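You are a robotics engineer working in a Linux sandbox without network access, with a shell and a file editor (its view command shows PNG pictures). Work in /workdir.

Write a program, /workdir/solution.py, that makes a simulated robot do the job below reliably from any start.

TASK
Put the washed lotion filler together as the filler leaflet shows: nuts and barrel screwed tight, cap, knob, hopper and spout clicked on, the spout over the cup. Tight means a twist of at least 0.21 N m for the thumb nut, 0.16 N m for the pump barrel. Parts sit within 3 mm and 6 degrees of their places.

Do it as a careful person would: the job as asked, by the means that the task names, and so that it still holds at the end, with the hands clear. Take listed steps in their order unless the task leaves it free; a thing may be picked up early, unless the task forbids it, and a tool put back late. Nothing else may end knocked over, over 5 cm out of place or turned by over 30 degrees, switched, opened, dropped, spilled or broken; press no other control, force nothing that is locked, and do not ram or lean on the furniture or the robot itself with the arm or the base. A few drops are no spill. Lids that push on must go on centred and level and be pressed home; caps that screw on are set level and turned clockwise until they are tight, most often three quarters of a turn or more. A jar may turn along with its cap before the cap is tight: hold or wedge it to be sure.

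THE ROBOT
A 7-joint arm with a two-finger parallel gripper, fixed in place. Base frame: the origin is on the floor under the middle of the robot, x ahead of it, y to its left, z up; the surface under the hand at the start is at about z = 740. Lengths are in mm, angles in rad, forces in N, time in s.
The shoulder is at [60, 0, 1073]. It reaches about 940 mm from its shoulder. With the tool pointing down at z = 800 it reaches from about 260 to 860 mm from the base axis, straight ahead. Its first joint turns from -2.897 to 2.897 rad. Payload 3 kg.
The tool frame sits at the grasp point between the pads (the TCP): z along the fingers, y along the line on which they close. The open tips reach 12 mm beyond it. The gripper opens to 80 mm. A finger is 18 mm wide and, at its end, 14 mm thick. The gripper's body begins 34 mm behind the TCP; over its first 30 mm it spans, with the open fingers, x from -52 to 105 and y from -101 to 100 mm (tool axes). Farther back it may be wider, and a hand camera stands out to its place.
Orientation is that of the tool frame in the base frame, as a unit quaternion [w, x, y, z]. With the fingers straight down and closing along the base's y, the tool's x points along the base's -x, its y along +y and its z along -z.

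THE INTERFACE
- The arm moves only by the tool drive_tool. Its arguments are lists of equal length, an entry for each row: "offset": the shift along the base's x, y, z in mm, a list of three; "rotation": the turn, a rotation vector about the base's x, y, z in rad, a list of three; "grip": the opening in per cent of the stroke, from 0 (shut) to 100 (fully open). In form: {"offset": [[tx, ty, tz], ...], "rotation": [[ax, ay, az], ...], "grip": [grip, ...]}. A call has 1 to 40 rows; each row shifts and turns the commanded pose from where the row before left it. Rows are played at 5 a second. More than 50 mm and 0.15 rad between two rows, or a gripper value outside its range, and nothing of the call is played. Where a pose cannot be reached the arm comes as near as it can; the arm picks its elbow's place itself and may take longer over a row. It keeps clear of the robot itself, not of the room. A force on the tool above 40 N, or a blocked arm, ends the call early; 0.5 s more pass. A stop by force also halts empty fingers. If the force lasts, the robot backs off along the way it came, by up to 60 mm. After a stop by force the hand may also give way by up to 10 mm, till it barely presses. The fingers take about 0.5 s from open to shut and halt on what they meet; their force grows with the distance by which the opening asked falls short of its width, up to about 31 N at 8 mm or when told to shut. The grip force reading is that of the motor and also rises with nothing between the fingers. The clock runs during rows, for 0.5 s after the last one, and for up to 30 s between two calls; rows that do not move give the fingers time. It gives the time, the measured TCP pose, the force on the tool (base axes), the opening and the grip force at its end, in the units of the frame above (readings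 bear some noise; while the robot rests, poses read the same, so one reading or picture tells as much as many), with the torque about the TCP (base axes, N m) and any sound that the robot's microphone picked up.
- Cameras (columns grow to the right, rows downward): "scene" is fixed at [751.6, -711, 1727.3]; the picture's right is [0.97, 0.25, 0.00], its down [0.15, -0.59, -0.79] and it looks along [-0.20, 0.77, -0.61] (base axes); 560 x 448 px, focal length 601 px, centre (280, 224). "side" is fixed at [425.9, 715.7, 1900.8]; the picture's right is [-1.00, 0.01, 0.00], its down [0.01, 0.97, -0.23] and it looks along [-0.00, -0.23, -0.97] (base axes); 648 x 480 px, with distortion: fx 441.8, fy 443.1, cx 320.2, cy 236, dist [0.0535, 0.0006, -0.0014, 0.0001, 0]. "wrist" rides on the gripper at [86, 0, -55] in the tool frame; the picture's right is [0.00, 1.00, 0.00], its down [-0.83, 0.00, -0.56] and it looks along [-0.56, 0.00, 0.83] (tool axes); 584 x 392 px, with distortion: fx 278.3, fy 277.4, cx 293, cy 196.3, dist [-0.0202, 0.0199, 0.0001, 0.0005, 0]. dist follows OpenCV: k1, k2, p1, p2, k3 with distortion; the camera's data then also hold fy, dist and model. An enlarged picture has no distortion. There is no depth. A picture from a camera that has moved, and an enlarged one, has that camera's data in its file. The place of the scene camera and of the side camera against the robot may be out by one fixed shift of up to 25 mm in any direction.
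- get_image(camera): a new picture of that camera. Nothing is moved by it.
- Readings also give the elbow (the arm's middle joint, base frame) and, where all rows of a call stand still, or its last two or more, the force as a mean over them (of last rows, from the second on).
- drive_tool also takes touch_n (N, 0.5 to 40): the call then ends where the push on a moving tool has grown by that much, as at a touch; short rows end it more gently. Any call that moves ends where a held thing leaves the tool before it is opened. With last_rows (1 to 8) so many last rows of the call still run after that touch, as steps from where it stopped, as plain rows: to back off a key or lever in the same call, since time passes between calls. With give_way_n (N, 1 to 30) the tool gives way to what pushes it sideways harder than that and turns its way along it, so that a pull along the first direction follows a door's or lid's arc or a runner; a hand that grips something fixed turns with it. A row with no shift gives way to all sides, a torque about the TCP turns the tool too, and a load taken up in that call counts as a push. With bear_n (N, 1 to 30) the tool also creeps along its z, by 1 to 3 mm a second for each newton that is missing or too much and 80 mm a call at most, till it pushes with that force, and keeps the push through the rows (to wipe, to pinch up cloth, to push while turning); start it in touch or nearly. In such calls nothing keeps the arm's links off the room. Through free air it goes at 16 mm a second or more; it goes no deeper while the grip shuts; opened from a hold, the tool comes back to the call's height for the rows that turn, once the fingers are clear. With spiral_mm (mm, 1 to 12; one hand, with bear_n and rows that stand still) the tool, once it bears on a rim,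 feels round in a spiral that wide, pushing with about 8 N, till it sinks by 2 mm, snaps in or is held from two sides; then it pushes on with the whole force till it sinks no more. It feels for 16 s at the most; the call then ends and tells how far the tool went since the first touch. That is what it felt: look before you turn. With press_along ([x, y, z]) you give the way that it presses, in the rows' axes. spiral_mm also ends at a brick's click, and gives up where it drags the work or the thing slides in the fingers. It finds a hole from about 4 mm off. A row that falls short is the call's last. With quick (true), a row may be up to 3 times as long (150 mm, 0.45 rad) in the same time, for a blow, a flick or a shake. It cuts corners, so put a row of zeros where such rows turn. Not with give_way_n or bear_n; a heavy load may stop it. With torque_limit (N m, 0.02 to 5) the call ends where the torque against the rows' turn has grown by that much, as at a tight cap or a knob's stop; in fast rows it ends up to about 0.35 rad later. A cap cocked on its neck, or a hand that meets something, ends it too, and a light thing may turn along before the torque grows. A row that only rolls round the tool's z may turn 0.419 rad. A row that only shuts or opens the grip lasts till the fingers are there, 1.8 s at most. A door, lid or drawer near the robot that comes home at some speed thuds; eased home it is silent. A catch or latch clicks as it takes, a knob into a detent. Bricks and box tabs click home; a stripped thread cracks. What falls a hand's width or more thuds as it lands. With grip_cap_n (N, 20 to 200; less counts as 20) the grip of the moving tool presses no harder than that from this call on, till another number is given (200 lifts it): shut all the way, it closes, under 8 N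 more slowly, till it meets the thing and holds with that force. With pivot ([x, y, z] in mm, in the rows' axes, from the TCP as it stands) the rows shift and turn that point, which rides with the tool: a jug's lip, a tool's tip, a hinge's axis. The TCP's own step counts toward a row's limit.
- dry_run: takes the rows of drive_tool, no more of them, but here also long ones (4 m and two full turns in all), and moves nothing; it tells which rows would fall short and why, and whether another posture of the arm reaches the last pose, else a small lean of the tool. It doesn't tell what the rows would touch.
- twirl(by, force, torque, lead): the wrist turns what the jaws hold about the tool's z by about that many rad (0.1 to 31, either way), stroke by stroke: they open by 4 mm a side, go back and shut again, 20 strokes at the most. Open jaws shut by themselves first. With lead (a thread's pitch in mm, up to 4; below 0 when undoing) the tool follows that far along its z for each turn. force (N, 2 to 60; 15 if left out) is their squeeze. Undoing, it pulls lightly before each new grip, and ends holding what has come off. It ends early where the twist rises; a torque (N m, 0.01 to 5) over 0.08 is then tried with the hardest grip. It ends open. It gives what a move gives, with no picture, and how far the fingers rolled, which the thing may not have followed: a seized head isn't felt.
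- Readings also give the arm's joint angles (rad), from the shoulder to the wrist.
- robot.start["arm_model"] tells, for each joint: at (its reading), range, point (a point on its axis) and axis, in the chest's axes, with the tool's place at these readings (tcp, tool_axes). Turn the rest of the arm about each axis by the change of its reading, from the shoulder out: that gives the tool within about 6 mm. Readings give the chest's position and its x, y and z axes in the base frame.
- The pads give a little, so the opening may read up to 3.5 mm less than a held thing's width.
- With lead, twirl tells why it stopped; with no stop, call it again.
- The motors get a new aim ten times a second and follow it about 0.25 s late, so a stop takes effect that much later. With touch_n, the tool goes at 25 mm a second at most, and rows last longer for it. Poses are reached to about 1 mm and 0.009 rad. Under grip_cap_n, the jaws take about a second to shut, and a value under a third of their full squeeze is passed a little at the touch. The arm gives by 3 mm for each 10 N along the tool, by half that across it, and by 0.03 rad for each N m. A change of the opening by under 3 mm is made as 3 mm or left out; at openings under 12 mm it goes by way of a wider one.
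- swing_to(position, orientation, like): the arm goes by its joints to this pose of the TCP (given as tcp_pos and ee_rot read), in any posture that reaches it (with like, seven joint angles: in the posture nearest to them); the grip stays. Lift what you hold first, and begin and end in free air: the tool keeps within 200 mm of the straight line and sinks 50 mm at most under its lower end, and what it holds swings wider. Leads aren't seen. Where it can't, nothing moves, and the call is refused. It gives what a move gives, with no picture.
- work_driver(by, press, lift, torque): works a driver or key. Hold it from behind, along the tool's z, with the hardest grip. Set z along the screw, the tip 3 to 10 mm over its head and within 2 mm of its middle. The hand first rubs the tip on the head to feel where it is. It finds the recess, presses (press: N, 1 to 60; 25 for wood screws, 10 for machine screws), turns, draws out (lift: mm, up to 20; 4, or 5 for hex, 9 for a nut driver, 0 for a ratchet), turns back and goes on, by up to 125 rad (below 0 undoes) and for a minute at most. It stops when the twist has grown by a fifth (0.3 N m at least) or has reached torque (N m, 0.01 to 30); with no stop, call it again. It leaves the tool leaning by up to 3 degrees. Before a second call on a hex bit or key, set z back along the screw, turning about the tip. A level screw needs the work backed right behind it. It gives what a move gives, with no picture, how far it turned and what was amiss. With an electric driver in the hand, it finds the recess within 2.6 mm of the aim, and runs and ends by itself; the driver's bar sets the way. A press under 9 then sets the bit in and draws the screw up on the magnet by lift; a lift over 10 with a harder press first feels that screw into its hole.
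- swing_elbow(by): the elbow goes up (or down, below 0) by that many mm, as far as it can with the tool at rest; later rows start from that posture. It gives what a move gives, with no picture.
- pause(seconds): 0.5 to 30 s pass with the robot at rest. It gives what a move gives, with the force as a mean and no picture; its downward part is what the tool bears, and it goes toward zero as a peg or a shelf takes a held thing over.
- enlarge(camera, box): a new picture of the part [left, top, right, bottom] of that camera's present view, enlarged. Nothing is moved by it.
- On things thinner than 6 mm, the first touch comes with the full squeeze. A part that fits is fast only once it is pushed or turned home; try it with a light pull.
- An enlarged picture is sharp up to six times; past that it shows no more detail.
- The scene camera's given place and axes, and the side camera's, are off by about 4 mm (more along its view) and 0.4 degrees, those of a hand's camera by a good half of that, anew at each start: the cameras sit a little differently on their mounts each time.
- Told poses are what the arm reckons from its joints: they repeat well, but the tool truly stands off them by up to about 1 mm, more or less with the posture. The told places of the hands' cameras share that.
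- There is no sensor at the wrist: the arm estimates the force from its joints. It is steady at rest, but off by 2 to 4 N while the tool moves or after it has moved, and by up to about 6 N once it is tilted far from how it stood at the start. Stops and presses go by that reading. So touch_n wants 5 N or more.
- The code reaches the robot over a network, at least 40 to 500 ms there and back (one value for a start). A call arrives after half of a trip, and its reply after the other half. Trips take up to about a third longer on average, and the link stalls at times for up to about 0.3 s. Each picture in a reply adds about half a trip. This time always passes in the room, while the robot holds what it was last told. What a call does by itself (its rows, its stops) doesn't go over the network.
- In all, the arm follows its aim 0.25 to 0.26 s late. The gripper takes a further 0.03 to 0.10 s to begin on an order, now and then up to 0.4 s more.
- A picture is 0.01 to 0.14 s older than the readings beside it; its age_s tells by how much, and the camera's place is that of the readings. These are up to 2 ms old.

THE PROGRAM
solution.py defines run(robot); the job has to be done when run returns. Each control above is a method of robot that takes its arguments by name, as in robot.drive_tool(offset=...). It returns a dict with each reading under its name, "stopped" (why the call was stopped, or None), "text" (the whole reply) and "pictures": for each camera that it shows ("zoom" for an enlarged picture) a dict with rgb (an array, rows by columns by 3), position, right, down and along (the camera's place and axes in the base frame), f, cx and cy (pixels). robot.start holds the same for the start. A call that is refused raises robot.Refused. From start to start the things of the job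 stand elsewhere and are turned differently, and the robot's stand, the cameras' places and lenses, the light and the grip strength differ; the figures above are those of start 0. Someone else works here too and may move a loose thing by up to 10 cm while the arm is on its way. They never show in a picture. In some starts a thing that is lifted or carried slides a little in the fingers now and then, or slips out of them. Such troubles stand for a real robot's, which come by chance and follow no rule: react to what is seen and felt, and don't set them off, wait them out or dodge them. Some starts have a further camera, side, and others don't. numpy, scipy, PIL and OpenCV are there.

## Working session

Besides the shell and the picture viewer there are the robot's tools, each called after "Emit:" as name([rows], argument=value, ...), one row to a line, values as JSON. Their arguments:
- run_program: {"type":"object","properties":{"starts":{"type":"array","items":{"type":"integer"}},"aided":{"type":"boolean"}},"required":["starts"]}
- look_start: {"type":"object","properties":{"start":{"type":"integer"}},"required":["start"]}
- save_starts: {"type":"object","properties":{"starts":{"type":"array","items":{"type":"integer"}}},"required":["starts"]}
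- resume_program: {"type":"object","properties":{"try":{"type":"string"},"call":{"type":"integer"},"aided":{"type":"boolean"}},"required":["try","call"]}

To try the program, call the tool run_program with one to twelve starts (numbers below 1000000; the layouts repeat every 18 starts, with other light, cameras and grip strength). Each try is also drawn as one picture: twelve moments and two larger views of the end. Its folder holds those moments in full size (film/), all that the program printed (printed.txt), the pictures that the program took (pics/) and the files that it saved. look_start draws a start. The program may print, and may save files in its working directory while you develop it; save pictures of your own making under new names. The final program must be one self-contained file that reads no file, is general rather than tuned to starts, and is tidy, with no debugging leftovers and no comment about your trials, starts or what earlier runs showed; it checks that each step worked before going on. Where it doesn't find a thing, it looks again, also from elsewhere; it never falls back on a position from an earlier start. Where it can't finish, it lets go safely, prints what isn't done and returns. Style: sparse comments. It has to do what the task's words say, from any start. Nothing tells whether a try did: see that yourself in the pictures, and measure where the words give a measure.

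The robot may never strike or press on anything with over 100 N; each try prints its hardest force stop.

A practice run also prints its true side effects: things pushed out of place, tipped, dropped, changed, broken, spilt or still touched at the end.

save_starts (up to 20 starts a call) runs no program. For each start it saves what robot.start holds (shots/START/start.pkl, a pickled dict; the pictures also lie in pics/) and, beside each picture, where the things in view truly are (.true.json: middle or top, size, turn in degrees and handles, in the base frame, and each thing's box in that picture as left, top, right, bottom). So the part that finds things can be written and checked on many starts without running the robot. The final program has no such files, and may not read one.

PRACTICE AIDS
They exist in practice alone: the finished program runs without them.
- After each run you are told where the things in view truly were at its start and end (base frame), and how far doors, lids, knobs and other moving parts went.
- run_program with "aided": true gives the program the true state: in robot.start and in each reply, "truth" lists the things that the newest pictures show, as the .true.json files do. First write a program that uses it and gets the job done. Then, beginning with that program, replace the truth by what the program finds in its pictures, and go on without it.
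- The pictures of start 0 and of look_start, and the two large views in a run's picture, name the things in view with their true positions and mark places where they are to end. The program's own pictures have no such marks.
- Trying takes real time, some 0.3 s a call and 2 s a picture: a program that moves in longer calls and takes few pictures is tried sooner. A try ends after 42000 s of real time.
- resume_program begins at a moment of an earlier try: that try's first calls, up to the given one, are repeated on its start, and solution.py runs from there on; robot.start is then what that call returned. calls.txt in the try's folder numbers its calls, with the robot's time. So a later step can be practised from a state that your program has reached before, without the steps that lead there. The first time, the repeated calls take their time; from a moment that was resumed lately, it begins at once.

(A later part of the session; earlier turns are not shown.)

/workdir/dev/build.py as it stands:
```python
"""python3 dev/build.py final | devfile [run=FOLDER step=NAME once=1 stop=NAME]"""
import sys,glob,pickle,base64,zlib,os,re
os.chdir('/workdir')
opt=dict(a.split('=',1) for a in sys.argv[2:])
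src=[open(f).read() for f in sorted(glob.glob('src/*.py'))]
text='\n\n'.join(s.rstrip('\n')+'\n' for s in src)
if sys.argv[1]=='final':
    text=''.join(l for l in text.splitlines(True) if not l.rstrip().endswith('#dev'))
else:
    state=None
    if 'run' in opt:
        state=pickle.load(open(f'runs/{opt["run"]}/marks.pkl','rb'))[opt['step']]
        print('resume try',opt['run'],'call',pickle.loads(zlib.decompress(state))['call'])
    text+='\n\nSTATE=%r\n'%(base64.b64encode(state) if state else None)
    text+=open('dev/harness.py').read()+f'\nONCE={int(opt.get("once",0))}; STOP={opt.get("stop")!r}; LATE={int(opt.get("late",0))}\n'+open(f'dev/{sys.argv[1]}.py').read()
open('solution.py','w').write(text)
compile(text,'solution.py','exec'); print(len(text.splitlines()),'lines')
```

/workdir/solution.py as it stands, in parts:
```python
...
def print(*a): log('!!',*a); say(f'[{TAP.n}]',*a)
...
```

```bash
cd /workdir; for d in runs/063_start160 runs/063_start171 runs/064* runs/065* runs/066* runs/067*; do echo $d $(stat -c '%y' $d | cut -c1-19) $(ls -tr $d | head -1) ; done; tail -3 runs/067_start166/log.txt | cut -c1-200; grep -E "truth nut" runs/063_start166/log.txt | cut -c1-120; sed -n 1,233p src/40_arm.py
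```

```text
runs/063_start160 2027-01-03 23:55:37 film.png
runs/063_start171 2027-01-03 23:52:40 film.png
runs/064_start166 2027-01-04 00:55:24 film.png
runs/065_start166 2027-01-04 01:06:39 film.png
runs/066_start166 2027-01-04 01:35:05 film.png
runs/067_start166 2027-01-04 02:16:34 film.png
[481 1331s] == mark piston cpu 8
[481 1331s] !! Stopped: dev stop. Not done: piston, cap, collar, knob, cup, spout, hopper, lid.
[483 1336s] travel [ 359.97  428.98 1080.  ] tops [ 963. 1080.] miss [0.9  1.24] astray 15
[211 358s]    truth nut [54.0, 536.0, 753.0] [745.0, 762.0] yaw 14.0 tilt 0 
[211 358s]    truth nut [352.0, 571.0, 809.0] [800.0, 817.0] yaw 79.0 tilt 0 
[236 472s]    truth nut [54.0, 536.0, 753.0] [745.0, 762.0] yaw 14.0 tilt 0 
[236 472s]    truth nut [352.0, 571.0, 806.0] [797.0, 814.0] yaw -128.0 tilt 0 
[265 520s]    truth nut [473.0, 411.0, 809.0] [800.0, 817.0] yaw -36.0 tilt 0 
[265 520s]    truth nut [352.0, 571.0, 806.0] [797.0, 814.0] yaw -128.0 tilt 0 
[356 914s]    truth nut [473.0, 410.0, 801.0] [793.0, 810.0] yaw -49.0 tilt 0 
[356 914s]    truth nut [353.0, 570.0, 806.0] [797.0, 814.0] yaw -128.0 tilt 0 
[390 1083s]    truth nut [473.0, 410.0, 801.0] [793.0, 810.0] yaw -49.0 tilt 0 
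[390 1083s]    truth nut [353.0, 570.0, 801.0] [793.0, 810.0] yaw 58.0 tilt 0 
# ---------------------------------------------------------------- the arm

FLIP = np.diag([-1.0, 1.0, -1.0])


def camera_pose(picture):
    axes = np.array([picture["right"], picture["down"], picture["along"]], float).T
    return pose(picture["position"], Rotation.from_matrix(axes).as_matrix())


class Chain:
    """The arm's kinematics, for many poses at once."""

    def __init__(self, start):
        model = start["arm_model"]
        chest = pose(start["chest position"], np.array(start["chest axes"], float).T)
        self.at, self.range = np.array(model["at"]), np.array(model["range"])
        self.point = apply(chest, model["point"])
        self.axis = unit(model["axis"]) @ chest[:3, :3].T
        self.tool = chest @ pose(model["tcp"], Rotation.from_matrix(np.array(model["tool_axes"]).T).as_matrix())

    def forward(self, q):
        """Tool poses, and a point and the direction of each joint's axis."""
        R, p = np.tile(np.eye(3), (len(q), 1, 1)), np.zeros((len(q), 3))
        points, axes = [], []
        for k in range(7):
            points.append(R @ self.point[k] + p)
            axes.append(R @ self.axis[k])
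            R = R @ rot((q[:, k:k + 1] - self.at[k]) * self.axis[k])
            p = points[-1] - R @ self.point[k]
        T = np.tile(np.eye(4), (len(q), 1, 1))
        T[:, :3, :3], T[:, :3, 3] = R, p
        return T @ self.tool, np.stack(points, 1), np.stack(axes, 1)

    def azimuth(self, T):
        return np.arctan2(T[..., 1, 3] - self.point[0, 1], T[..., 0, 3] - self.point[0, 0])

    def stretch(self, tools):
        """How far the wrist is from the shoulder, at the least."""
        axis = tools[..., :3, 2]
        back = self.point[0] - tools[..., :3, 3] + 207 * axis
        return np.hypot(np.sum(back * axis, axis=-1), np.linalg.norm(np.cross(back, axis), axis=-1) - 88)

    def draw_in(self, tools, stretch):
        """Shift the tool poses towards the robot until the arm is stretched no further than that."""
        for _ in range(4):
            tools[:, :3, 3] -= unit(tools[:, :3, 3] * [1, 1, 0]) * np.maximum(self.stretch(tools) - stretch, 0)[:, None]
        return tools

    def solve(self, goals):
        """Joint angles with the elbow up, and how far each posture is from its limits (< 0: no reach)."""
        azimuth = self.azimuth(goals)
        middle = self.range[6].mean()
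        q = np.tile([0, 0.5, 0, 1.8, 0, 0.85, 0], (len(goals), 1))
        q[:, 0] = azimuth
        q[:, 6] = middle + wrap(azimuth - np.arctan2(-goals[:, 0, 1], goals[:, 1, 1]) - middle)
        low, high = self.range.T + [[0, 0, 0, 0.4, 0, 0, -1], [0, 0, 0, 0, 0, 0, 1]]
        for step in range(30):
            T, points, axes = self.forward(q)
            miss = np.c_[(goals[:, :3, 3] - T[:, :3, 3]) / 400, rotvec(goals[:, :3, :3] @ T[:, :3, :3].swapaxes(1, 2))]
            J = np.concatenate([np.cross(axes, T[:, None, :3, 3] - points) / 400, axes], 2).swapaxes(1, 2)
            back = J.swapaxes(1, 2) @ np.linalg.inv(J @ J.swapaxes(1, 2) + (3e-3 if step < 20 else 2e-4) * np.eye(6))
            wish = np.zeros_like(q)
            if step < 20:
                wish[:, 2], wish[:, 4] = -0.3 * q[:, 2], -0.06 * q[:, 4]
            dq = wish + (back @ (miss - (J @ wish[..., None])[..., 0])[..., None])[..., 0]
            dq /= np.maximum(np.abs(dq).max(axis=1, keepdims=True) / 0.3, 1)
            q = np.clip(q + dq, low, high)
        room = np.minimum(q - self.range[:, 0], self.range[:, 1] - q)
        room[:, 3] = np.minimum(room[:, 3], q[:, 3] - 0.62)
        return q, np.where(np.linalg.norm(miss, axis=1) < 0.006, room.min(axis=1), -1.0)

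    def links(self, q):
        """The wrist and forearm as capsules: two ends and a radius."""
        _, points, axes = self.forward(q)
        wrist, side, fore = points[:, 5], axes[:, 5], axes[:, 4]
        neck = points[:, 6] + axes[:, 6] * np.sum((wrist - points[:, 6]) * axes[:, 6], axis=1, keepdims=True)
        return [(wrist - 8 * side, wrist + 80 * side, 57), (wrist, neck, 54), (wrist, wrist - 384 * fore, 60),
                (wrist + 80 * side, wrist + 45 * side - 200 * fore, 50)]

    def angles(self, T, q):
        """Yaw, pitch and roll of the tool, the yaw unwound as the wrist joint is."""
        a = Rotation.from_matrix(T[:3, :3] @ FLIP).as_euler("ZYX")
        near = self.azimuth(T) - q[6]
        a[0] = near + wrap(a[0] - near)
        return a


class Arm:
    def __init__(self, robot):
        self.robot, self.reading = robot, robot.start
        self.chain = Chain(robot.start)
        picture = robot.start["pictures"]["wrist"]
        self.told = inv(pose(robot.start["tcp_pos"], self.chain.tool[:3, :3])) @ camera_pose(picture)
        self.mount = self.told.copy()
        self.lens = View(picture, None, self.mount, 0.0)
        self.asked = min(float(self.reading["opening"]), 80.0)
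        self.bias = np.zeros(3)
        self.aim = self.tool
        self.snaps = self.pops = 0

    @property
    def tool(self):
        w, x, y, z = self.reading["ee_rot"]
        return pose(self.bias + self.reading["tcp_pos"], Rotation.from_quat([x, y, z, w]).as_matrix())

    @property
    def joints(self):
        return np.array(self.reading["joint angles"], float)

    @property
    def opening(self):
        return float(self.reading["opening"])

    @property
    def force(self):
        return np.array(self.reading.get("mean force", self.reading["ft_force"]), float)

    @property
    def clicks(self):
        """How many parts were heard to snap on and not to pop off again."""
        return self.snaps - self.pops

    @property
    def astray(self):
        """How far the wrist and the forearm are from where the usual posture has them."""
        links = self.chain.links(np.array([self.joints, self.chain.solve(self.tool[None])[0][0]]))
        return max(np.linalg.norm(ends[0] - ends[1]) for ends in links[3][:2])

    def call(self, name, **arguments):
        try:
            self.reading = getattr(self.robot, name)(**arguments)
        except self.robot.Refused as why:
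            raise Failed(f"the robot refused {name}: {why}")
        heard = str(self.reading.get("heard"))
        self.snaps, self.pops = self.snaps + heard.count("snap"), self.pops + heard.count("pop")
        if name != "drive_tool":
            self.aim = self.tool
        return self.reading["stopped"] or ("out of reach" if "out of reach" in self.reading["text"] else None)

    def rows(self, shifts, turns=None, rest=0, **options):
        """Play rows of shifts and turns, then rest rows; tells why it stopped early, if it did."""
        shifts = np.reshape(np.asarray(shifts, float), (-1, 3))
        turns = np.zeros_like(shifts) if turns is None else np.asarray(turns, float)
        padded = [np.vstack([part, np.zeros((rest, 3))]) for part in (shifts, turns)]
        for k in range(0, len(padded[0]), 40):
            offset, rotation = (part[k:k + 40].tolist() for part in padded)
            stopped = self.call("drive_tool", offset=offset, rotation=rotation, grip=[self.asked / 0.8] * len(offset), **options)
            if stopped:
                break
        self.reckon(shifts, turns, stopped)
        return stopped

    def reckon(self, shifts, turns, stopped):
        """Keep track of the commanded pose, from which the tool strays by its dead band and its give."""
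        tool = self.tool
        if not stopped:
            for shift, turn in zip(shifts, turns):
                self.aim = shifted(turned(self.aim, turn), shift)
        elif "measured one" in stopped or "reach" in stopped or np.abs(turns).sum() > 1e-6 or not shifts.any():
            self.aim = tool
        else:
            way = unit(shifts.sum(axis=0))
            self.aim = shifted(self.aim, way * ((tool[:3, 3] - self.aim[:3, 3]) @ way))
        log('   lag', self.miss(self.aim)[0], self.miss(self.aim)[1] * 1000, 'after', shifts[-1:], turns[-1:] * 1000) if LAG else 0  #dev

    def follow(self, path, speed=200.0, rest=1, **options):
        """Move through tool poses, starting and ending gently."""
        poses = np.array([self.aim] + list(path))
        turn = rotvec(poses[1:, :3, :3] @ poses[:-1, :3, :3].swapaxes(1, 2))
        shift = np.diff(poses[:, :3, 3], axis=0)
        cost = np.maximum(np.linalg.norm(shift, axis=1) / (speed / 5), np.linalg.norm(turn, axis=1) / 0.13) + 1e-6
        total = np.r_[0, np.cumsum(cost)]
        pace = np.ones(int(np.ceil(total[-1])) + 1 if total[-1] > 0.3 else 1)
        pace[[0, -1]] = 0.5
        marks = np.r_[0, np.cumsum(pace)] / pace.sum() * total[-1]
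        k = np.clip(np.searchsorted(total, marks) - 1, 0, len(cost) - 1)
        share = ((marks - total[k]) / cost[k])[:, None]
        places, axes = poses[k, :3, 3] + share * shift[k], rot(share * turn[k]) @ poses[k, :3, :3]
        return self.rows(np.diff(places, axis=0), rotvec(axes[1:] @ axes[:-1].swapaxes(1, 2)), rest, **options)

    def miss(self, goal):
        tool = self.tool
        return goal[:3, 3] - tool[:3, 3], rotvec(goal[:3, :3] @ tool[:3, :3].T)

    def trim(self, goal, way=-EZ, idle=EZ):
        """Arrive along way and about the axis idle, so that the dead band leaves little error across them."""
        for _ in range(3):
            near = shifted(turned(goal, idle * 0.027), -way * 4)
            shift, turn = near[:3, 3] - self.aim[:3, 3], rotvec(near[:3, :3] @ self.aim[:3, :3].T)
            n = int(max(np.linalg.norm(shift) / 15, np.linalg.norm(turn) / 0.08)) + 1
            self.rows([shift / n] * n + [way * 2] * 2, [turn / n] * n + [idle * -0.0135] * 2, rest=1)
            shift, turn = self.miss(goal)
            shift, turn = shift - way * (shift @ way), turn - idle * (turn @ idle)
            log('  trim', shift, turn * 1000)  #dev
            if np.linalg.norm(shift) < 0.55 and np.linalg.norm(turn) < 0.005:
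                break
            self.aim = shifted(turned(self.aim, -0.5 * turn), -0.5 * shift)

    def lower(self, distance, touch, way=-EZ, step=5.0):
        """Go straight on; tells whether something was touched."""
        n = int(np.ceil(distance / step))
        return n > 0 and bool(self.rows([way * distance / n] * n, touch_n=touch))

    def unload(self):
        """Take the commanded pose back to the tool, so that it presses on nothing."""
        self.rows([-self.miss(self.aim)[0] / 2] * 2, rest=2)

    def grip(self, width):
        self.asked = float(np.clip(width, 0, 80))
        self.rows([], rest=4)

    def preview(self, tool):
        """The geometry of the view that the wrist camera would have at a tool pose."""
        view = copy.copy(self.lens)
        view.tool, view.mount, view.opening = tool, self.mount, self.opening
        return view

    def picture(self, points=None, box=None):
        """An enlarged wrist picture that holds the given points. Its camera data also true up the tool's place."""
        if box is None:
            frame = self.lens.size
            pixels = np.clip(self.preview(self.tool).project(points), 0, frame)
            low, high = pixels.min(axis=0), pixels.max(axis=0)
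            size = frame * np.clip(((high - low + 12) / frame).max(), 0.17, 1.0)
            low = np.clip((low + high - size) / 2, 0, frame - size)
            box = np.r_[low, low + size]
        picture = self.robot.enlarge(camera="wrist", box=[int(b) for b in box])["pictures"]["zoom"]
        view = View(picture, camera_pose(picture) @ inv(self.told), self.mount, self.opening)
        keep_view(view, picture)  #dev
        drift = view.tool[:3, 3] - self.tool[:3, 3]
        self.bias, self.aim = self.bias + drift, shifted(self.aim, drift)
        return view
```

```bash
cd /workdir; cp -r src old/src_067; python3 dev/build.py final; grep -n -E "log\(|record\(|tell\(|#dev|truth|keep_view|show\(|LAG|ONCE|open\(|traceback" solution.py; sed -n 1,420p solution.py
```

```text
2232 lines
497:            light = np.log(sample(self.view.light, places[self.streak, 1:-1, 1:2] + beside).mean(axis=-1) + 0.02)
614:# Ranges of log(red / green), log(blue / green) and brightness.
628:        self.colour = np.dstack([np.log(shade[..., [0, 2]] / shade[..., 1:2]), shade.max(axis=2)])
629:        gx, gy = (cv2.Sobel(np.log(shade + 0.15), cv2.CV_32F, *order) / 8 for order in ((1, 0), (0, 1)))
"""Assemble the hand lotion filler in the order of its leaflet.

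Every part is found by fitting its known shape to pictures of the wrist camera, gripped where
a model of the hand and arm has room, measured again in the fingers, and set down by feel.
"""
import contextlib
import copy
import functools
import itertools

import cv2
import numpy as np
from scipy.spatial import ConvexHull, cKDTree
from scipy.spatial.transform import Rotation

TABLE = 740.0
TRAY = TABLE + 5.0
EX, EY, EZ = np.eye(3)


class Failed(Exception):
    """A step did not work out."""


# Fits and plans that have nothing to go on end in one of the other errors.
TROUBLES = (Failed, ValueError, LookupError, ArithmeticError)


# ---------------------------------------------------------------- geometry

def unit(v):
    v = np.asarray(v, float)
    return v / np.maximum(np.linalg.norm(v, axis=-1, keepdims=True), 1e-12)


def rot(v):
    return Rotation.from_rotvec(np.asarray(v, float)).as_matrix()


def rotvec(R):
    return Rotation.from_matrix(R).as_rotvec()


def pose(p=(0, 0, 0), R=np.eye(3)):
    T = np.eye(4)
    T[:3, :3], T[:3, 3] = R, p
    return T


def inv(T):
    return pose(-T[:3, :3].T @ T[:3, 3], T[:3, :3].T)


def apply(T, points):
    return np.asarray(points, float) @ T[:3, :3].T + T[:3, 3]


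def shifted(T, d):
    return pose(T[:3, 3] + d, T[:3, :3])


def backed(tool, distance):
    return shifted(tool, -distance * tool[:3, 2])


def turned(T, w, about=None):
    """T turned by the rotation vector w about a point (its own origin by default)."""
    c = T[:3, 3] if about is None else np.asarray(about, float)
    R = rot(w)
    return pose(c + R @ (T[:3, 3] - c), R @ T[:3, :3])


def heading(angle):
    return np.array([np.cos(angle), np.sin(angle), 0.0])


def bearing(v):
    return float(np.arctan2(v[1], v[0]))


def wrap(angle):
    return (angle + np.pi) % (2 * np.pi) - np.pi


def angle_between(a, b):
    return float(np.arctan2(np.linalg.norm(np.cross(a, b)), np.dot(a, b)))


def tilt_of(T):
    return angle_between(T[:3, 2], EZ)


def swing(a, b):
    """The shortest rotation vector that takes direction a to direction b."""
    return unit(np.cross(a, b)) * angle_between(a, b)


def across(axis):
    u = unit(np.cross(axis, EX if abs(axis[0]) < 0.9 else EY))
    return u, np.cross(axis, u)


def fingers_down(yaw, lean=0.0):
    """Tool axes with the camera looking towards yaw; lean > 0 swings the fingertips that way."""
    return rot(EZ * yaw) @ rot(-EY * lean) @ np.diag([-1.0, 1.0, -1.0])


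# ---------------------------------------------------------------- shapes

SIDES = 20


class Shape:
    """A part as convex solids (for hiding and clearance) and as edges (for fitting).

    An edge of negative weight is the bright streak by which a polished tube shows from afar.
    From close by that streak can pass for an outline, so fits start from each of the turns.
    """

    def __init__(self, tint="grey"):
        self.tint, self.tints, self.bore, self.turns = tint, [], 0.0, (0.0,)
        self.faces = np.zeros((0, SIDES + 2, 4))
        self.skin = np.zeros((0, 3))
        self.edges = np.zeros((0, 7))
        self.limbs = []

    def paint(self, tint):
        self.tint = tint
        return self

    def _solid(self, normals, through, skin):
        self.tints.append(self.tint)
        planes = np.c_[normals, -np.sum(normals * through, axis=1)]
        self.faces = np.concatenate([self.faces, np.resize(planes, (1, SIDES + 2, 4))])
        self.skin = np.concatenate([self.skin, skin])
        return self

    def line(self, a, b, weight=1.0, step=3.0):
        a, b = np.asarray(a, float), np.asarray(b, float)
        n = int(np.clip(np.linalg.norm(b - a) / step + 0.37, 3, 36))
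        t = (np.arange(n)[:, None] + 0.5) / n
        rows = np.c_[a + t * (b - a), np.tile(unit(b - a), (n, 1)), np.full(n, weight)]
        self.edges = np.concatenate([self.edges, rows])
        return self

    def ring(self, centre, r, axis=EZ, weight=1.0):
        u, v = across(axis)
        n = 20 if r < 6.7 else 32 if r < 13.3 else 48
        t = np.arange(n)[:, None] * 2 * np.pi / n
        rows = np.c_[centre + r * (np.cos(t) * u + np.sin(t) * v), np.cos(t) * v - np.sin(t) * u, np.full(n, weight)]
        self.edges = np.concatenate([self.edges, rows])
        return self

    def outline(self, corners, weight=1.0):
        for a, b in zip(corners, corners[1:] + corners[:1]):
            self.line(a, b, weight)
        return self

    def cone(self, a, b, ra, rb, weight=1.0):
        a, b = np.asarray(a, float), np.asarray(b, float)
        axis, length = unit(b - a), np.linalg.norm(b - a)
        u, v = across(axis)
        t = np.arange(SIDES)[:, None] * 2 * np.pi / SIDES
        out = np.cos(t) * u + np.sin(t) * v
        normals = np.vstack([unit(out * length + axis * (ra - rb)), -axis, axis])
        through = np.vstack([a + out * ra * np.cos(np.pi / SIDES), a, b])
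        skin = [a + s * (b - a) + out[::1 if ra + rb > 13 else 2] * (ra + s * (rb - ra))
                for s in np.linspace(0, 1, int(length / 7) + 2)]
        if weight and length > 2.2:
            self.limbs.append((a, b, ra, rb, weight))
        return self._solid(normals, through, np.vstack(skin + [a, b]))

    def box(self, low, high, T=np.eye(4), weight=0.0):
        low, high = np.asarray(low, float), np.asarray(high, float)
        axes = [np.linspace(a, b, int((b - a) / 8) + 2) for a, b in zip(low, high)]
        grid = np.stack(np.meshgrid(*axes, indexing="ij"), -1).reshape(-1, 3)
        grid = grid[np.any((grid == low) | (grid == high), axis=1)]
        if weight:
            corners = [(low[0], low[1]), (high[0], low[1]), (high[0], high[1]), (low[0], high[1])]
            self.outline([(x, y, high[2]) for x, y in corners], weight)
            self.outline([(x, y, low[2]) for x, y in corners], weight * 0.3)
            if high[2] - low[2] > 12:
                for x, y in corners:
                    self.line((x, y, low[2]), (x, y, high[2]), weight)
        normals = np.vstack([-np.eye(3), np.eye(3)]) @ T[:3, :3].T
        return self._solid(normals, apply(T, [low] * 3 + [high] * 3), apply(T, grid))

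    def lathe(self, profile, at=(0, 0), limbs=1.0):
        """A body of revolution from rows of (radius, height, weight of the ring there)."""
        for (r0, z0, _), (r1, z1, _) in zip(profile, profile[1:]):
            if z1 > z0:
                self.cone((*at, z0), (*at, z1), r0, r1, limbs)
        for r, z, weight in profile:
            if weight:
                self.ring(np.array([*at, z]), r, weight=weight)
        return self

    def add(self, other, offset):
        self.faces = np.concatenate([self.faces, other.faces - np.eye(4)[3] * (other.faces[..., :3] @ offset)[..., None]])
        self.skin = np.concatenate([self.skin, other.skin + offset])
        self.edges = np.concatenate([self.edges, other.edges + np.r_[offset, np.zeros(4)]])
        self.limbs += [(a + offset, b + offset, *rest) for a, b, *rest in other.limbs]
        return self

    def contour(self, eye):
        """Edge points, tangents and weights, with the outlines of round sides seen from eye."""
        sides = Shape()
        for a, b, ra, rb, weight in self.limbs:
            axis, length = unit(b - a), np.linalg.norm(b - a)
            h = (eye - a) @ axis
            out = eye - a - h * axis
            c = (ra + (rb - ra) * h / length) / max(np.linalg.norm(out), 1e-6)
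            if abs(c) < 0.98:
                out = unit(out)
                side = np.sqrt(1 - c * c) * np.cross(axis, out)
                streak = weight < 0 and np.linalg.norm(eye - a) > 260
                for d in (c * out + side, c * out - side):
                    sides.line(a + ra * d, b + rb * d, weight if weight > 0 else 0.2 if streak else 0.7, step=2.0)
                if streak:
                    sides.line(a + ra * out, b + rb * out, weight, step=2.0)
        return np.concatenate([self.edges, sides.edges])

    def crossings(self, points, eye, grow=-0.25):
        """For each solid, the share of each point's way to eye at which it leaves the solid, or 0."""
        shares = np.zeros((len(self.faces), len(points)))
        for k, planes in enumerate(self.faces):
            at = points @ planes[:, :3].T + planes[:, 3] - grow
            end = planes[:, :3] @ eye + planes[:, 3] - grow
            t = at / np.where(at == end, 1e-9, at - end)
            enter = np.where(at > 0, np.where(end > 0, 2.0, t), 0.0).max(axis=1)
            leave = np.where((at <= 0) & (end > 0), t, 1.0).min(axis=1)
            shares[k] = leave * (enter < leave)
        return shares

    def hides(self, points, eye, grow=-0.25):
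        return self.crossings(points, eye, grow).any(axis=0)

    def hull(self):
        return ConvexHull(self.skin).equations

    def middle(self):
        return (self.skin.min(axis=0) + self.skin.max(axis=0)) / 2

    def balance(self):
        return self.skin.mean(axis=0)

    def rested(self, T, floor):
        """The pose T tipped onto the side that is under its middle, and set down at the height floor."""
        normals = self.hull[:, :3]
        side = normals[np.argmax(normals @ T[2, :3] / (normals @ self.balance + self.hull[:, 3]))]
        T = turned(T, swing(T[:3, :3] @ side, -EZ), apply(T, self.middle))
        return shifted(T, EZ * (floor - apply(T, self.skin)[:, 2].min()))

    def distance(self, points):
        """A lower bound on each point's distance from the shape, below zero inside it."""
        flat = self.faces.reshape(-1, 4).astype(np.float32)
        d = flat[:, :3] @ np.asarray(points, np.float32).T + flat[:, 3:]
        return d.reshape(len(self.faces), SIDES + 2, -1).max(axis=1).min(axis=0)


# ---------------------------------------------------------------- the parts (mm; origin under the middle, z up)

STUD_X, PORT_X, ROW_Y = 100.0, 55.0, 40.0
RING = np.array([55.0, -35.0])
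PLATE = 11.0


def base_shape():
    s = Shape("white").box([-125, -75, 0], [125, 75, 9.4])
    s.outline([(-124.4, -74.4, 9.7), (124.4, -74.4, 9.7), (124.4, 74.4, 9.7), (-124.4, 74.4, 9.7)], 0.4)
    s.outline([(-100, -60, 11.1), (0, -60, 11.1), (0, -30, 11.1), (-100, -30, 11.1)])
    for x in (-STUD_X, STUD_X):
        s.lathe([(4, 10, 0), (4, 73.5, 0.3), (2.75, 75, 0.6)], (x, ROW_Y))
    for r, z, weight in ((26.4, 15.3, 0.7), (27.2, 16.6, 0.7), (30.5, 16.6, 0.7)):
        s.ring(np.array([*RING, z]), r, weight=weight)
    s.skin = np.vstack([s.skin, s.edges[-48:, :3]])
    return s


def strip_shape(tint, height, holes):
    s = Shape(tint).box([-115, -25, 0], [115, 25, height], weight=1.0)
    for x, r in holes:
        for side in {x, -x}:
            s.ring(np.array([side, 0, height]), r)
    return s


def cover_shape():
    s = strip_shape("white", 10.4, [(STUD_X, 4.6)])
    for tint, x, r, top in (("green", -PORT_X, 12, 22.5), ("grey", 0, 14.1, 22.5), ("gold", PORT_X, 8, 26.5)):
        s.paint(tint).lathe([(r, 10.4, 0.5), (r, top - 1.2, 0.3), (r - 1, top, 0.3), (3.7, top, 1)], (x, 0))
    return s


def barrel_shape():
    s = Shape().lathe([(18.7, 0, 1), (18.7, 16, 0)])
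    s.bore = 16.3
    s.paint("cream").lathe([(19, 16, 1), (19, 94.3, 0.7), (15.7, 95, 0.3), (14.4, 93.8, 0.5)])
    for z in range(28, 79, 10):
        s.ring(EZ * z, 19.05, weight=0.4)
    return s.ring(np.zeros(3), 15.2, weight=0.5)


def sleeve_shape():
    return Shape("brass").lathe([(12, 0, 1), (12, 30.1, 1), (4.8, 34.6, 0.3)], limbs=1.5).ring(np.zeros(3), 8.6, weight=0.4)


def with_tube(s):
    quarter = np.linspace(0, np.pi / 2, 4)
    path = [(0, 0, 34.6)] + [(0, 12.5 * (np.cos(t) - 1), 49.6 + 12.5 * np.sin(t)) for t in quarter]
    path += [(0, -62.5 - 12.5 * np.sin(t), 49.6 + 12.5 * np.cos(t)) for t in quarter] + [(0, -75, 36)]
    for a, b in zip(path, path[1:]):
        s.cone(a, b, 4.5, 4.5, -1.5)
    return s.ring(np.array([0, -75, 36.0]), 4.5)


def spout_shape():
    s = with_tube(sleeve_shape().paint("grey"))
    s.balance, s.turns = np.array([0, -14, 25.0]), (0.0, -0.05, 0.05, -0.11, 0.11)
    return s


def tray_shape():
    s = Shape().box([-142, -157, -2], [142, 157, 3])
    s.skin = s.skin[:0]
    for side in (1, -1):
        T = pose(R=np.diag([side, side, 1.0]))
        s.box([142, -160, 8.5], [145, 160, 9], T).box([-145, 157, 8.5], [145, 160, 9], T)
        for x, y in ((144.6, 159.5), (141.7, 156.6)):
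            s.line((side * x, -148, 9.3), (side * x, 148, 9.3)).line((-133, side * y, 9.3), (133, side * y, 9.3))
    return s


def rack_shape():
    """The pegs and the piston's socket on one of the trays."""
    s = Shape()
    for at, r, top in (((92, 114), 7.5, 19), ((-92, 110), 11, 18), ((0, 10), 17, 13)):
        s.lathe([(r, 5, 0), (r, top, 1)], at)
    return s


def lathe(tint, *profile):
    return Shape(tint).lathe(profile)


SHAPES = {
    "base": base_shape(),
    "block": strip_shape("white", 28, [(STUD_X, 4.7), (PORT_X, 12), (0, 6.9)]),
    "valve": lathe("blue", (10.3, 0, 0), (11.3, 2, 0.6), (11.3, 7, 1), (6, 9, 1), (6, 28, 0.6), (5.1, 29, 0.6)),
    "gasket": strip_shape("red", 4.1, [(STUD_X, 4.6), (PORT_X, 7.9), (0, 7.9)]),
    "cover": cover_shape(),
    "nut": lathe("black", (10, 0, 0), (10, 5, 0), (14.7, 5.3, 0.3), (14.7, 16, 0.3), (14.25, 17, 0.8), (4.4, 17, 1.5)),
    "barrel": barrel_shape(),
    "piston": lathe("grey", (14, 0, 0.3), (14, 18.7, 1), (5, 18.7, 0.3), (5, 133.8, 0.5), (3.8, 135, 1)),
    "cap": lathe("black", (20.1, 0, 0.7), (22.5, 0, 1), (22.5, 17, 0.6), (21.6, 18, 0.6), (5.75, 18, 1.5)),
    "collar": lathe("gold", (12, 0, 1), (12, 16.1, 1), (6.35, 16.1, 1)),
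    "knob": lathe("red", (10, 0, 0.2), (10, 11.4, 0), (16, 11.4, 1), (16, 23.4, 1), (13.25, 27, 1)),
    "cup": lathe("grey", (25.5, 0, 1), (25.9, 22, 1), (23.8, 22, 1)),
    "spout": spout_shape(),
    "sleeve": sleeve_shape(),
    "tube": with_tube(Shape()),
    "hopper": lathe("green", (16, 0, 1), (16, 16, 0)).paint("grey").lathe([(16, 16, 1), (29, 42, 0), (29, 110, 0.4), (27.8, 110, 1.6)]),
    "lid": lathe("green", (27, 0, 0), (27, 7, 0), (29.5, 7, 0.5), (29.5, 10.3, 1), (9, 14, 0.6), (9, 29, 0.6), (8, 30, 0.6)),
    "tray": tray_shape(),
    "rack": rack_shape(),
    "rails": Shape().box([-88, -82, 5], [-76, 82, 13]).box([76, -82, 5], [88, 82, 13]),
}
# The parts that go over both studs, with the heights of their undersides and tops in the stack.
STRIPS = {"block": (PLATE, 39), "gasket": (39, 43.1), "cover": (43.1, 53.5)}
FIXTURES = ("tray 1", "tray 2", "rack", "rails")
# How many turns about its axis leave a part looking the same; the round ones are tried in 24.
SYMMETRY = {**dict.fromkeys(SHAPES, 24), "base": 1, "cover": 1, "spout": 1, "block": 2, "gasket": 2, "tray": 2}

# The hand in tool axes: low corner, high corner, pitch about the box's middle.
HAND = [((-21, -102, -52), (21, 102, -35), 0), ((-25, -103, -70), (25, 103, -52), 0),
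        ((-29, -103, -88), (29, 103, -70), 0), ((-32, -103, -127), (32, 103, -88), 0),
        ((-44, -44, -165), (44, 44, -102), 0), ((-32, -105, -150), (32, 105, -100), 0),
        ((-53, -17, -89), (-25, 17, -46), 0), ((81, -13, -79), (107, 13, -53), -0.6),
        ((27, -6, -87), (93, 6, -75), -0.44)]
FINGER = [((-9, 0, -7), (9, 14.5, 12)), ((-10.5, 7, -13), (10.5, 19, -5)),
          ((-10.5, 10, -22), (10.5, 25, -13)), ((-10.5, 1, -40), (10.5, 27, -22))]


@functools.lru_cache(None)
def finger_shape(opening):
    s = Shape()
    for side in (1, -1):
        for low, high in FINGER:
            s.box(low, high, pose([0, side * opening / 2, 0], np.diag([side, side, 1.0])))
    return s


def pad_shape(opening):
    """The edges of the finger pads that the wrist camera sees."""
    s = Shape()
    for side in (1, -1):
        for a, b in (((8.5, 9.4, -5.8), (8.5, 9.4, 7.7)), ((8.5, 3, 8.7), (8.5, 12, 8.7)),
                     ((-8.5, 3, -6.8), (-8.5, 7, -6.8)), ((7.5, 8.05, -6.8), (-7.5, 8.05, -6.8))):
            s.line(*(np.array([x, side * (opening / 2 + y), z + 1.3]) for x, y, z in (a, b)), step=0.7)
    return s


# ---------------------------------------------------------------- fitting shapes to pictures

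LINEAR = (((np.arange(256) + 14) / 269) ** 2.4).astype(np.float32)


class View:
    """One undistorted picture of the wrist camera, with the tool pose at which it was taken."""

    def __init__(self, picture, tool, mount, opening):
        self.rgb = np.ascontiguousarray(picture["rgb"])
        self.f = float(picture["f"])
        self.centre = np.array([picture["cx"], picture["cy"]], float) - 0.5
        self.size = np.array(self.rgb.shape[1::-1])
        self.tool, self.mount, self.opening, self.loads = tool, mount, opening, []
        self.light = cv2.GaussianBlur(LINEAR[self.rgb], (0, 0), 0.9)
```

```bash
cd /workdir; cat > dev/lint.py <<'E'
import ast,builtins,re,collections
src=open('/workdir/solution.py').read(); tree=ast.parse(src)
words=collections.Counter(re.findall(r'[A-Za-z_]\w*',src))
defs=[]
for n in ast.walk(tree):
    if isinstance(n,(ast.FunctionDef,ast.ClassDef)): defs.append(n.name)
    elif isinstance(n,ast.Import): defs+=[a.asname or a.name for a in n.names]
    elif isinstance(n,ast.ImportFrom): defs+=[a.asname or a.name for a in n.names]
for n in tree.body:
    if isinstance(n,ast.Assign):
        defs+=[m.id for t in n.targets for m in ast.walk(t) if isinstance(m,ast.Name)]
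loads=collections.Counter([n.id for n in ast.walk(tree) if isinstance(n,ast.Name) and isinstance(n.ctx,ast.Load)]+[n.attr for n in ast.walk(tree) if isinstance(n,ast.Attribute) and isinstance(n.ctx,ast.Load)])
print('unused',[d for d in defs if not loads[d] and not d.startswith('__')])
print('attrs never read',{n.attr for n in ast.walk(tree) if isinstance(n,ast.Attribute) and isinstance(n.ctx,ast.Store) and not loads[n.attr]})
import symtable
top=symtable.symtable(src,'s','exec'); names={s.get_name() for s in top.get_symbols() if s.is_assigned() or s.is_imported() or s.is_namespace()}
def walk(t):
    for s in t.get_symbols():
        if s.is_global() and s.is_referenced() and s.get_name() not in names and not hasattr(builtins,s.get_name()): print('undefined',s.get_name(),'in',t.get_name())
        if t.get_type()=='function' and s.is_local() and not s.is_referenced() and s.get_name() not in('_','self') and not any(s.get_name() in [x.get_name() for x in c.get_symbols()] for c in t.get_children()): print('unused local',s.get_name(),'in',t.get_name())
    for c in t.get_children(): walk(c)
walk(top)
print('longest',max(map(len,src.splitlines())), 'comments', sum(l.strip().startswith('#') for l in src.splitlines()))
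E
python3 dev/lint.py; grep -n "#" solution.py | cut -c1-170
```

```text
unused []
attrs never read set()
unused local .0 in genexpr
unused local steps in settle
unused local slopes in settle
unused local i in settle
unused local refine in fit_shape
unused local x in lambda
unused local .0 in genexpr
unused local .0 in genexpr
unused local on in proposals
unused local back in proposals
unused local floor in peaks
unused local axis in patterns
unused local .0 in genexpr
unused local rest in rows
unused local .0 in genexpr
unused local front in knurl_down
unused local side in knurl_down
unused local .0 in genexpr
unused local middle in tumbled
unused local lowest in tumbled
unused local T in redness
unused local skip in others
unused local .0 in genexpr
unused local .0 in genexpr
unused local sag in locate
unused local body in roughly
unused local .0 in genexpr
unused local .0 in genexpr
unused local .0 in genexpr
unused local .0 in genexpr
unused local .0 in genexpr
unused local .0 in genexpr
unused local .0 in genexpr
unused local k in genexpr
unused local opening in finger_boxes
unused local solid in finger_boxes
unused local height in top_holds
unused local height in from_side
unused local back in from_side
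unused local leans in from_side
unused local first in spins_of
unused local .0 in genexpr
unused local .0 in genexpr
unused local .0 in genexpr
unused local spins in grade
unused local .0 in genexpr
unused local tools in next_move
unused local .0 in genexpr
unused local .0 in genexpr
unused local .0 in genexpr
unused local .0 in genexpr
unused local tall in look_round
unused local yaws in look_round
unused local change in weigh_up
unused local ways in aim_at
unused local top in slide
unused local share in slide
unused local yaws in push_home
unused local .0 in genexpr
unused local centre in screw
unused local .0 in genexpr
longest 136 comments 28
25:# Fits and plans that have nothing to go on end in one of the other errors.
29:# ---------------------------------------------------------------- geometry
108:# ---------------------------------------------------------------- shapes
264:# ---------------------------------------------------------------- the parts (mm; origin under the middle, z up)
371:# The parts that go over both studs, with the heights of their undersides and tops in the stack.
374:# How many turns about its axis leave a part looking the same; the round ones are tried in 24.
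377:# The hand in tool axes: low corner, high corner, pitch about the box's middle.
406:# ---------------------------------------------------------------- fitting shapes to pictures
612:# ---------------------------------------------------------------- finding parts anywhere in a picture
614:# Ranges of log(red / green), log(blue / green) and brightness.
746:# ---------------------------------------------------------------- the arm
978:# ---------------------------------------------------------------- what is where
1112:            # The sleeve alone fits either way up, with the tube pointing anywhere.
1221:# ---------------------------------------------------------------- room to move
1264:# ---------------------------------------------------------------- holds
1268:# For holds from the top: the width between the pads, and the heights of the grasp point, the best first.
1272:# The same for holds from the side, and for those by a rim.
1278:# How much wider than a part the fingers may open beside it, and the merit of that.
1593:# ---------------------------------------------------------------- handling
1610:    # ------------------------------------------------------------ moving
1655:    # ------------------------------------------------------------ looking
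1807:    # ------------------------------------------------------------ taking and leaving
1944:    # ------------------------------------------------------------ fastening
1976:            # Fingers that stand askew to the tube swivel it.
2023:            # The twist is only roughly felt, so a last slow stroke goes well past it.
2036:# ---------------------------------------------------------------- the job
2057:    # The first nut holds its end of the cover down while the second one is tightened.
2071:# Each new survey looks from places that are shifted by so many degrees.
```

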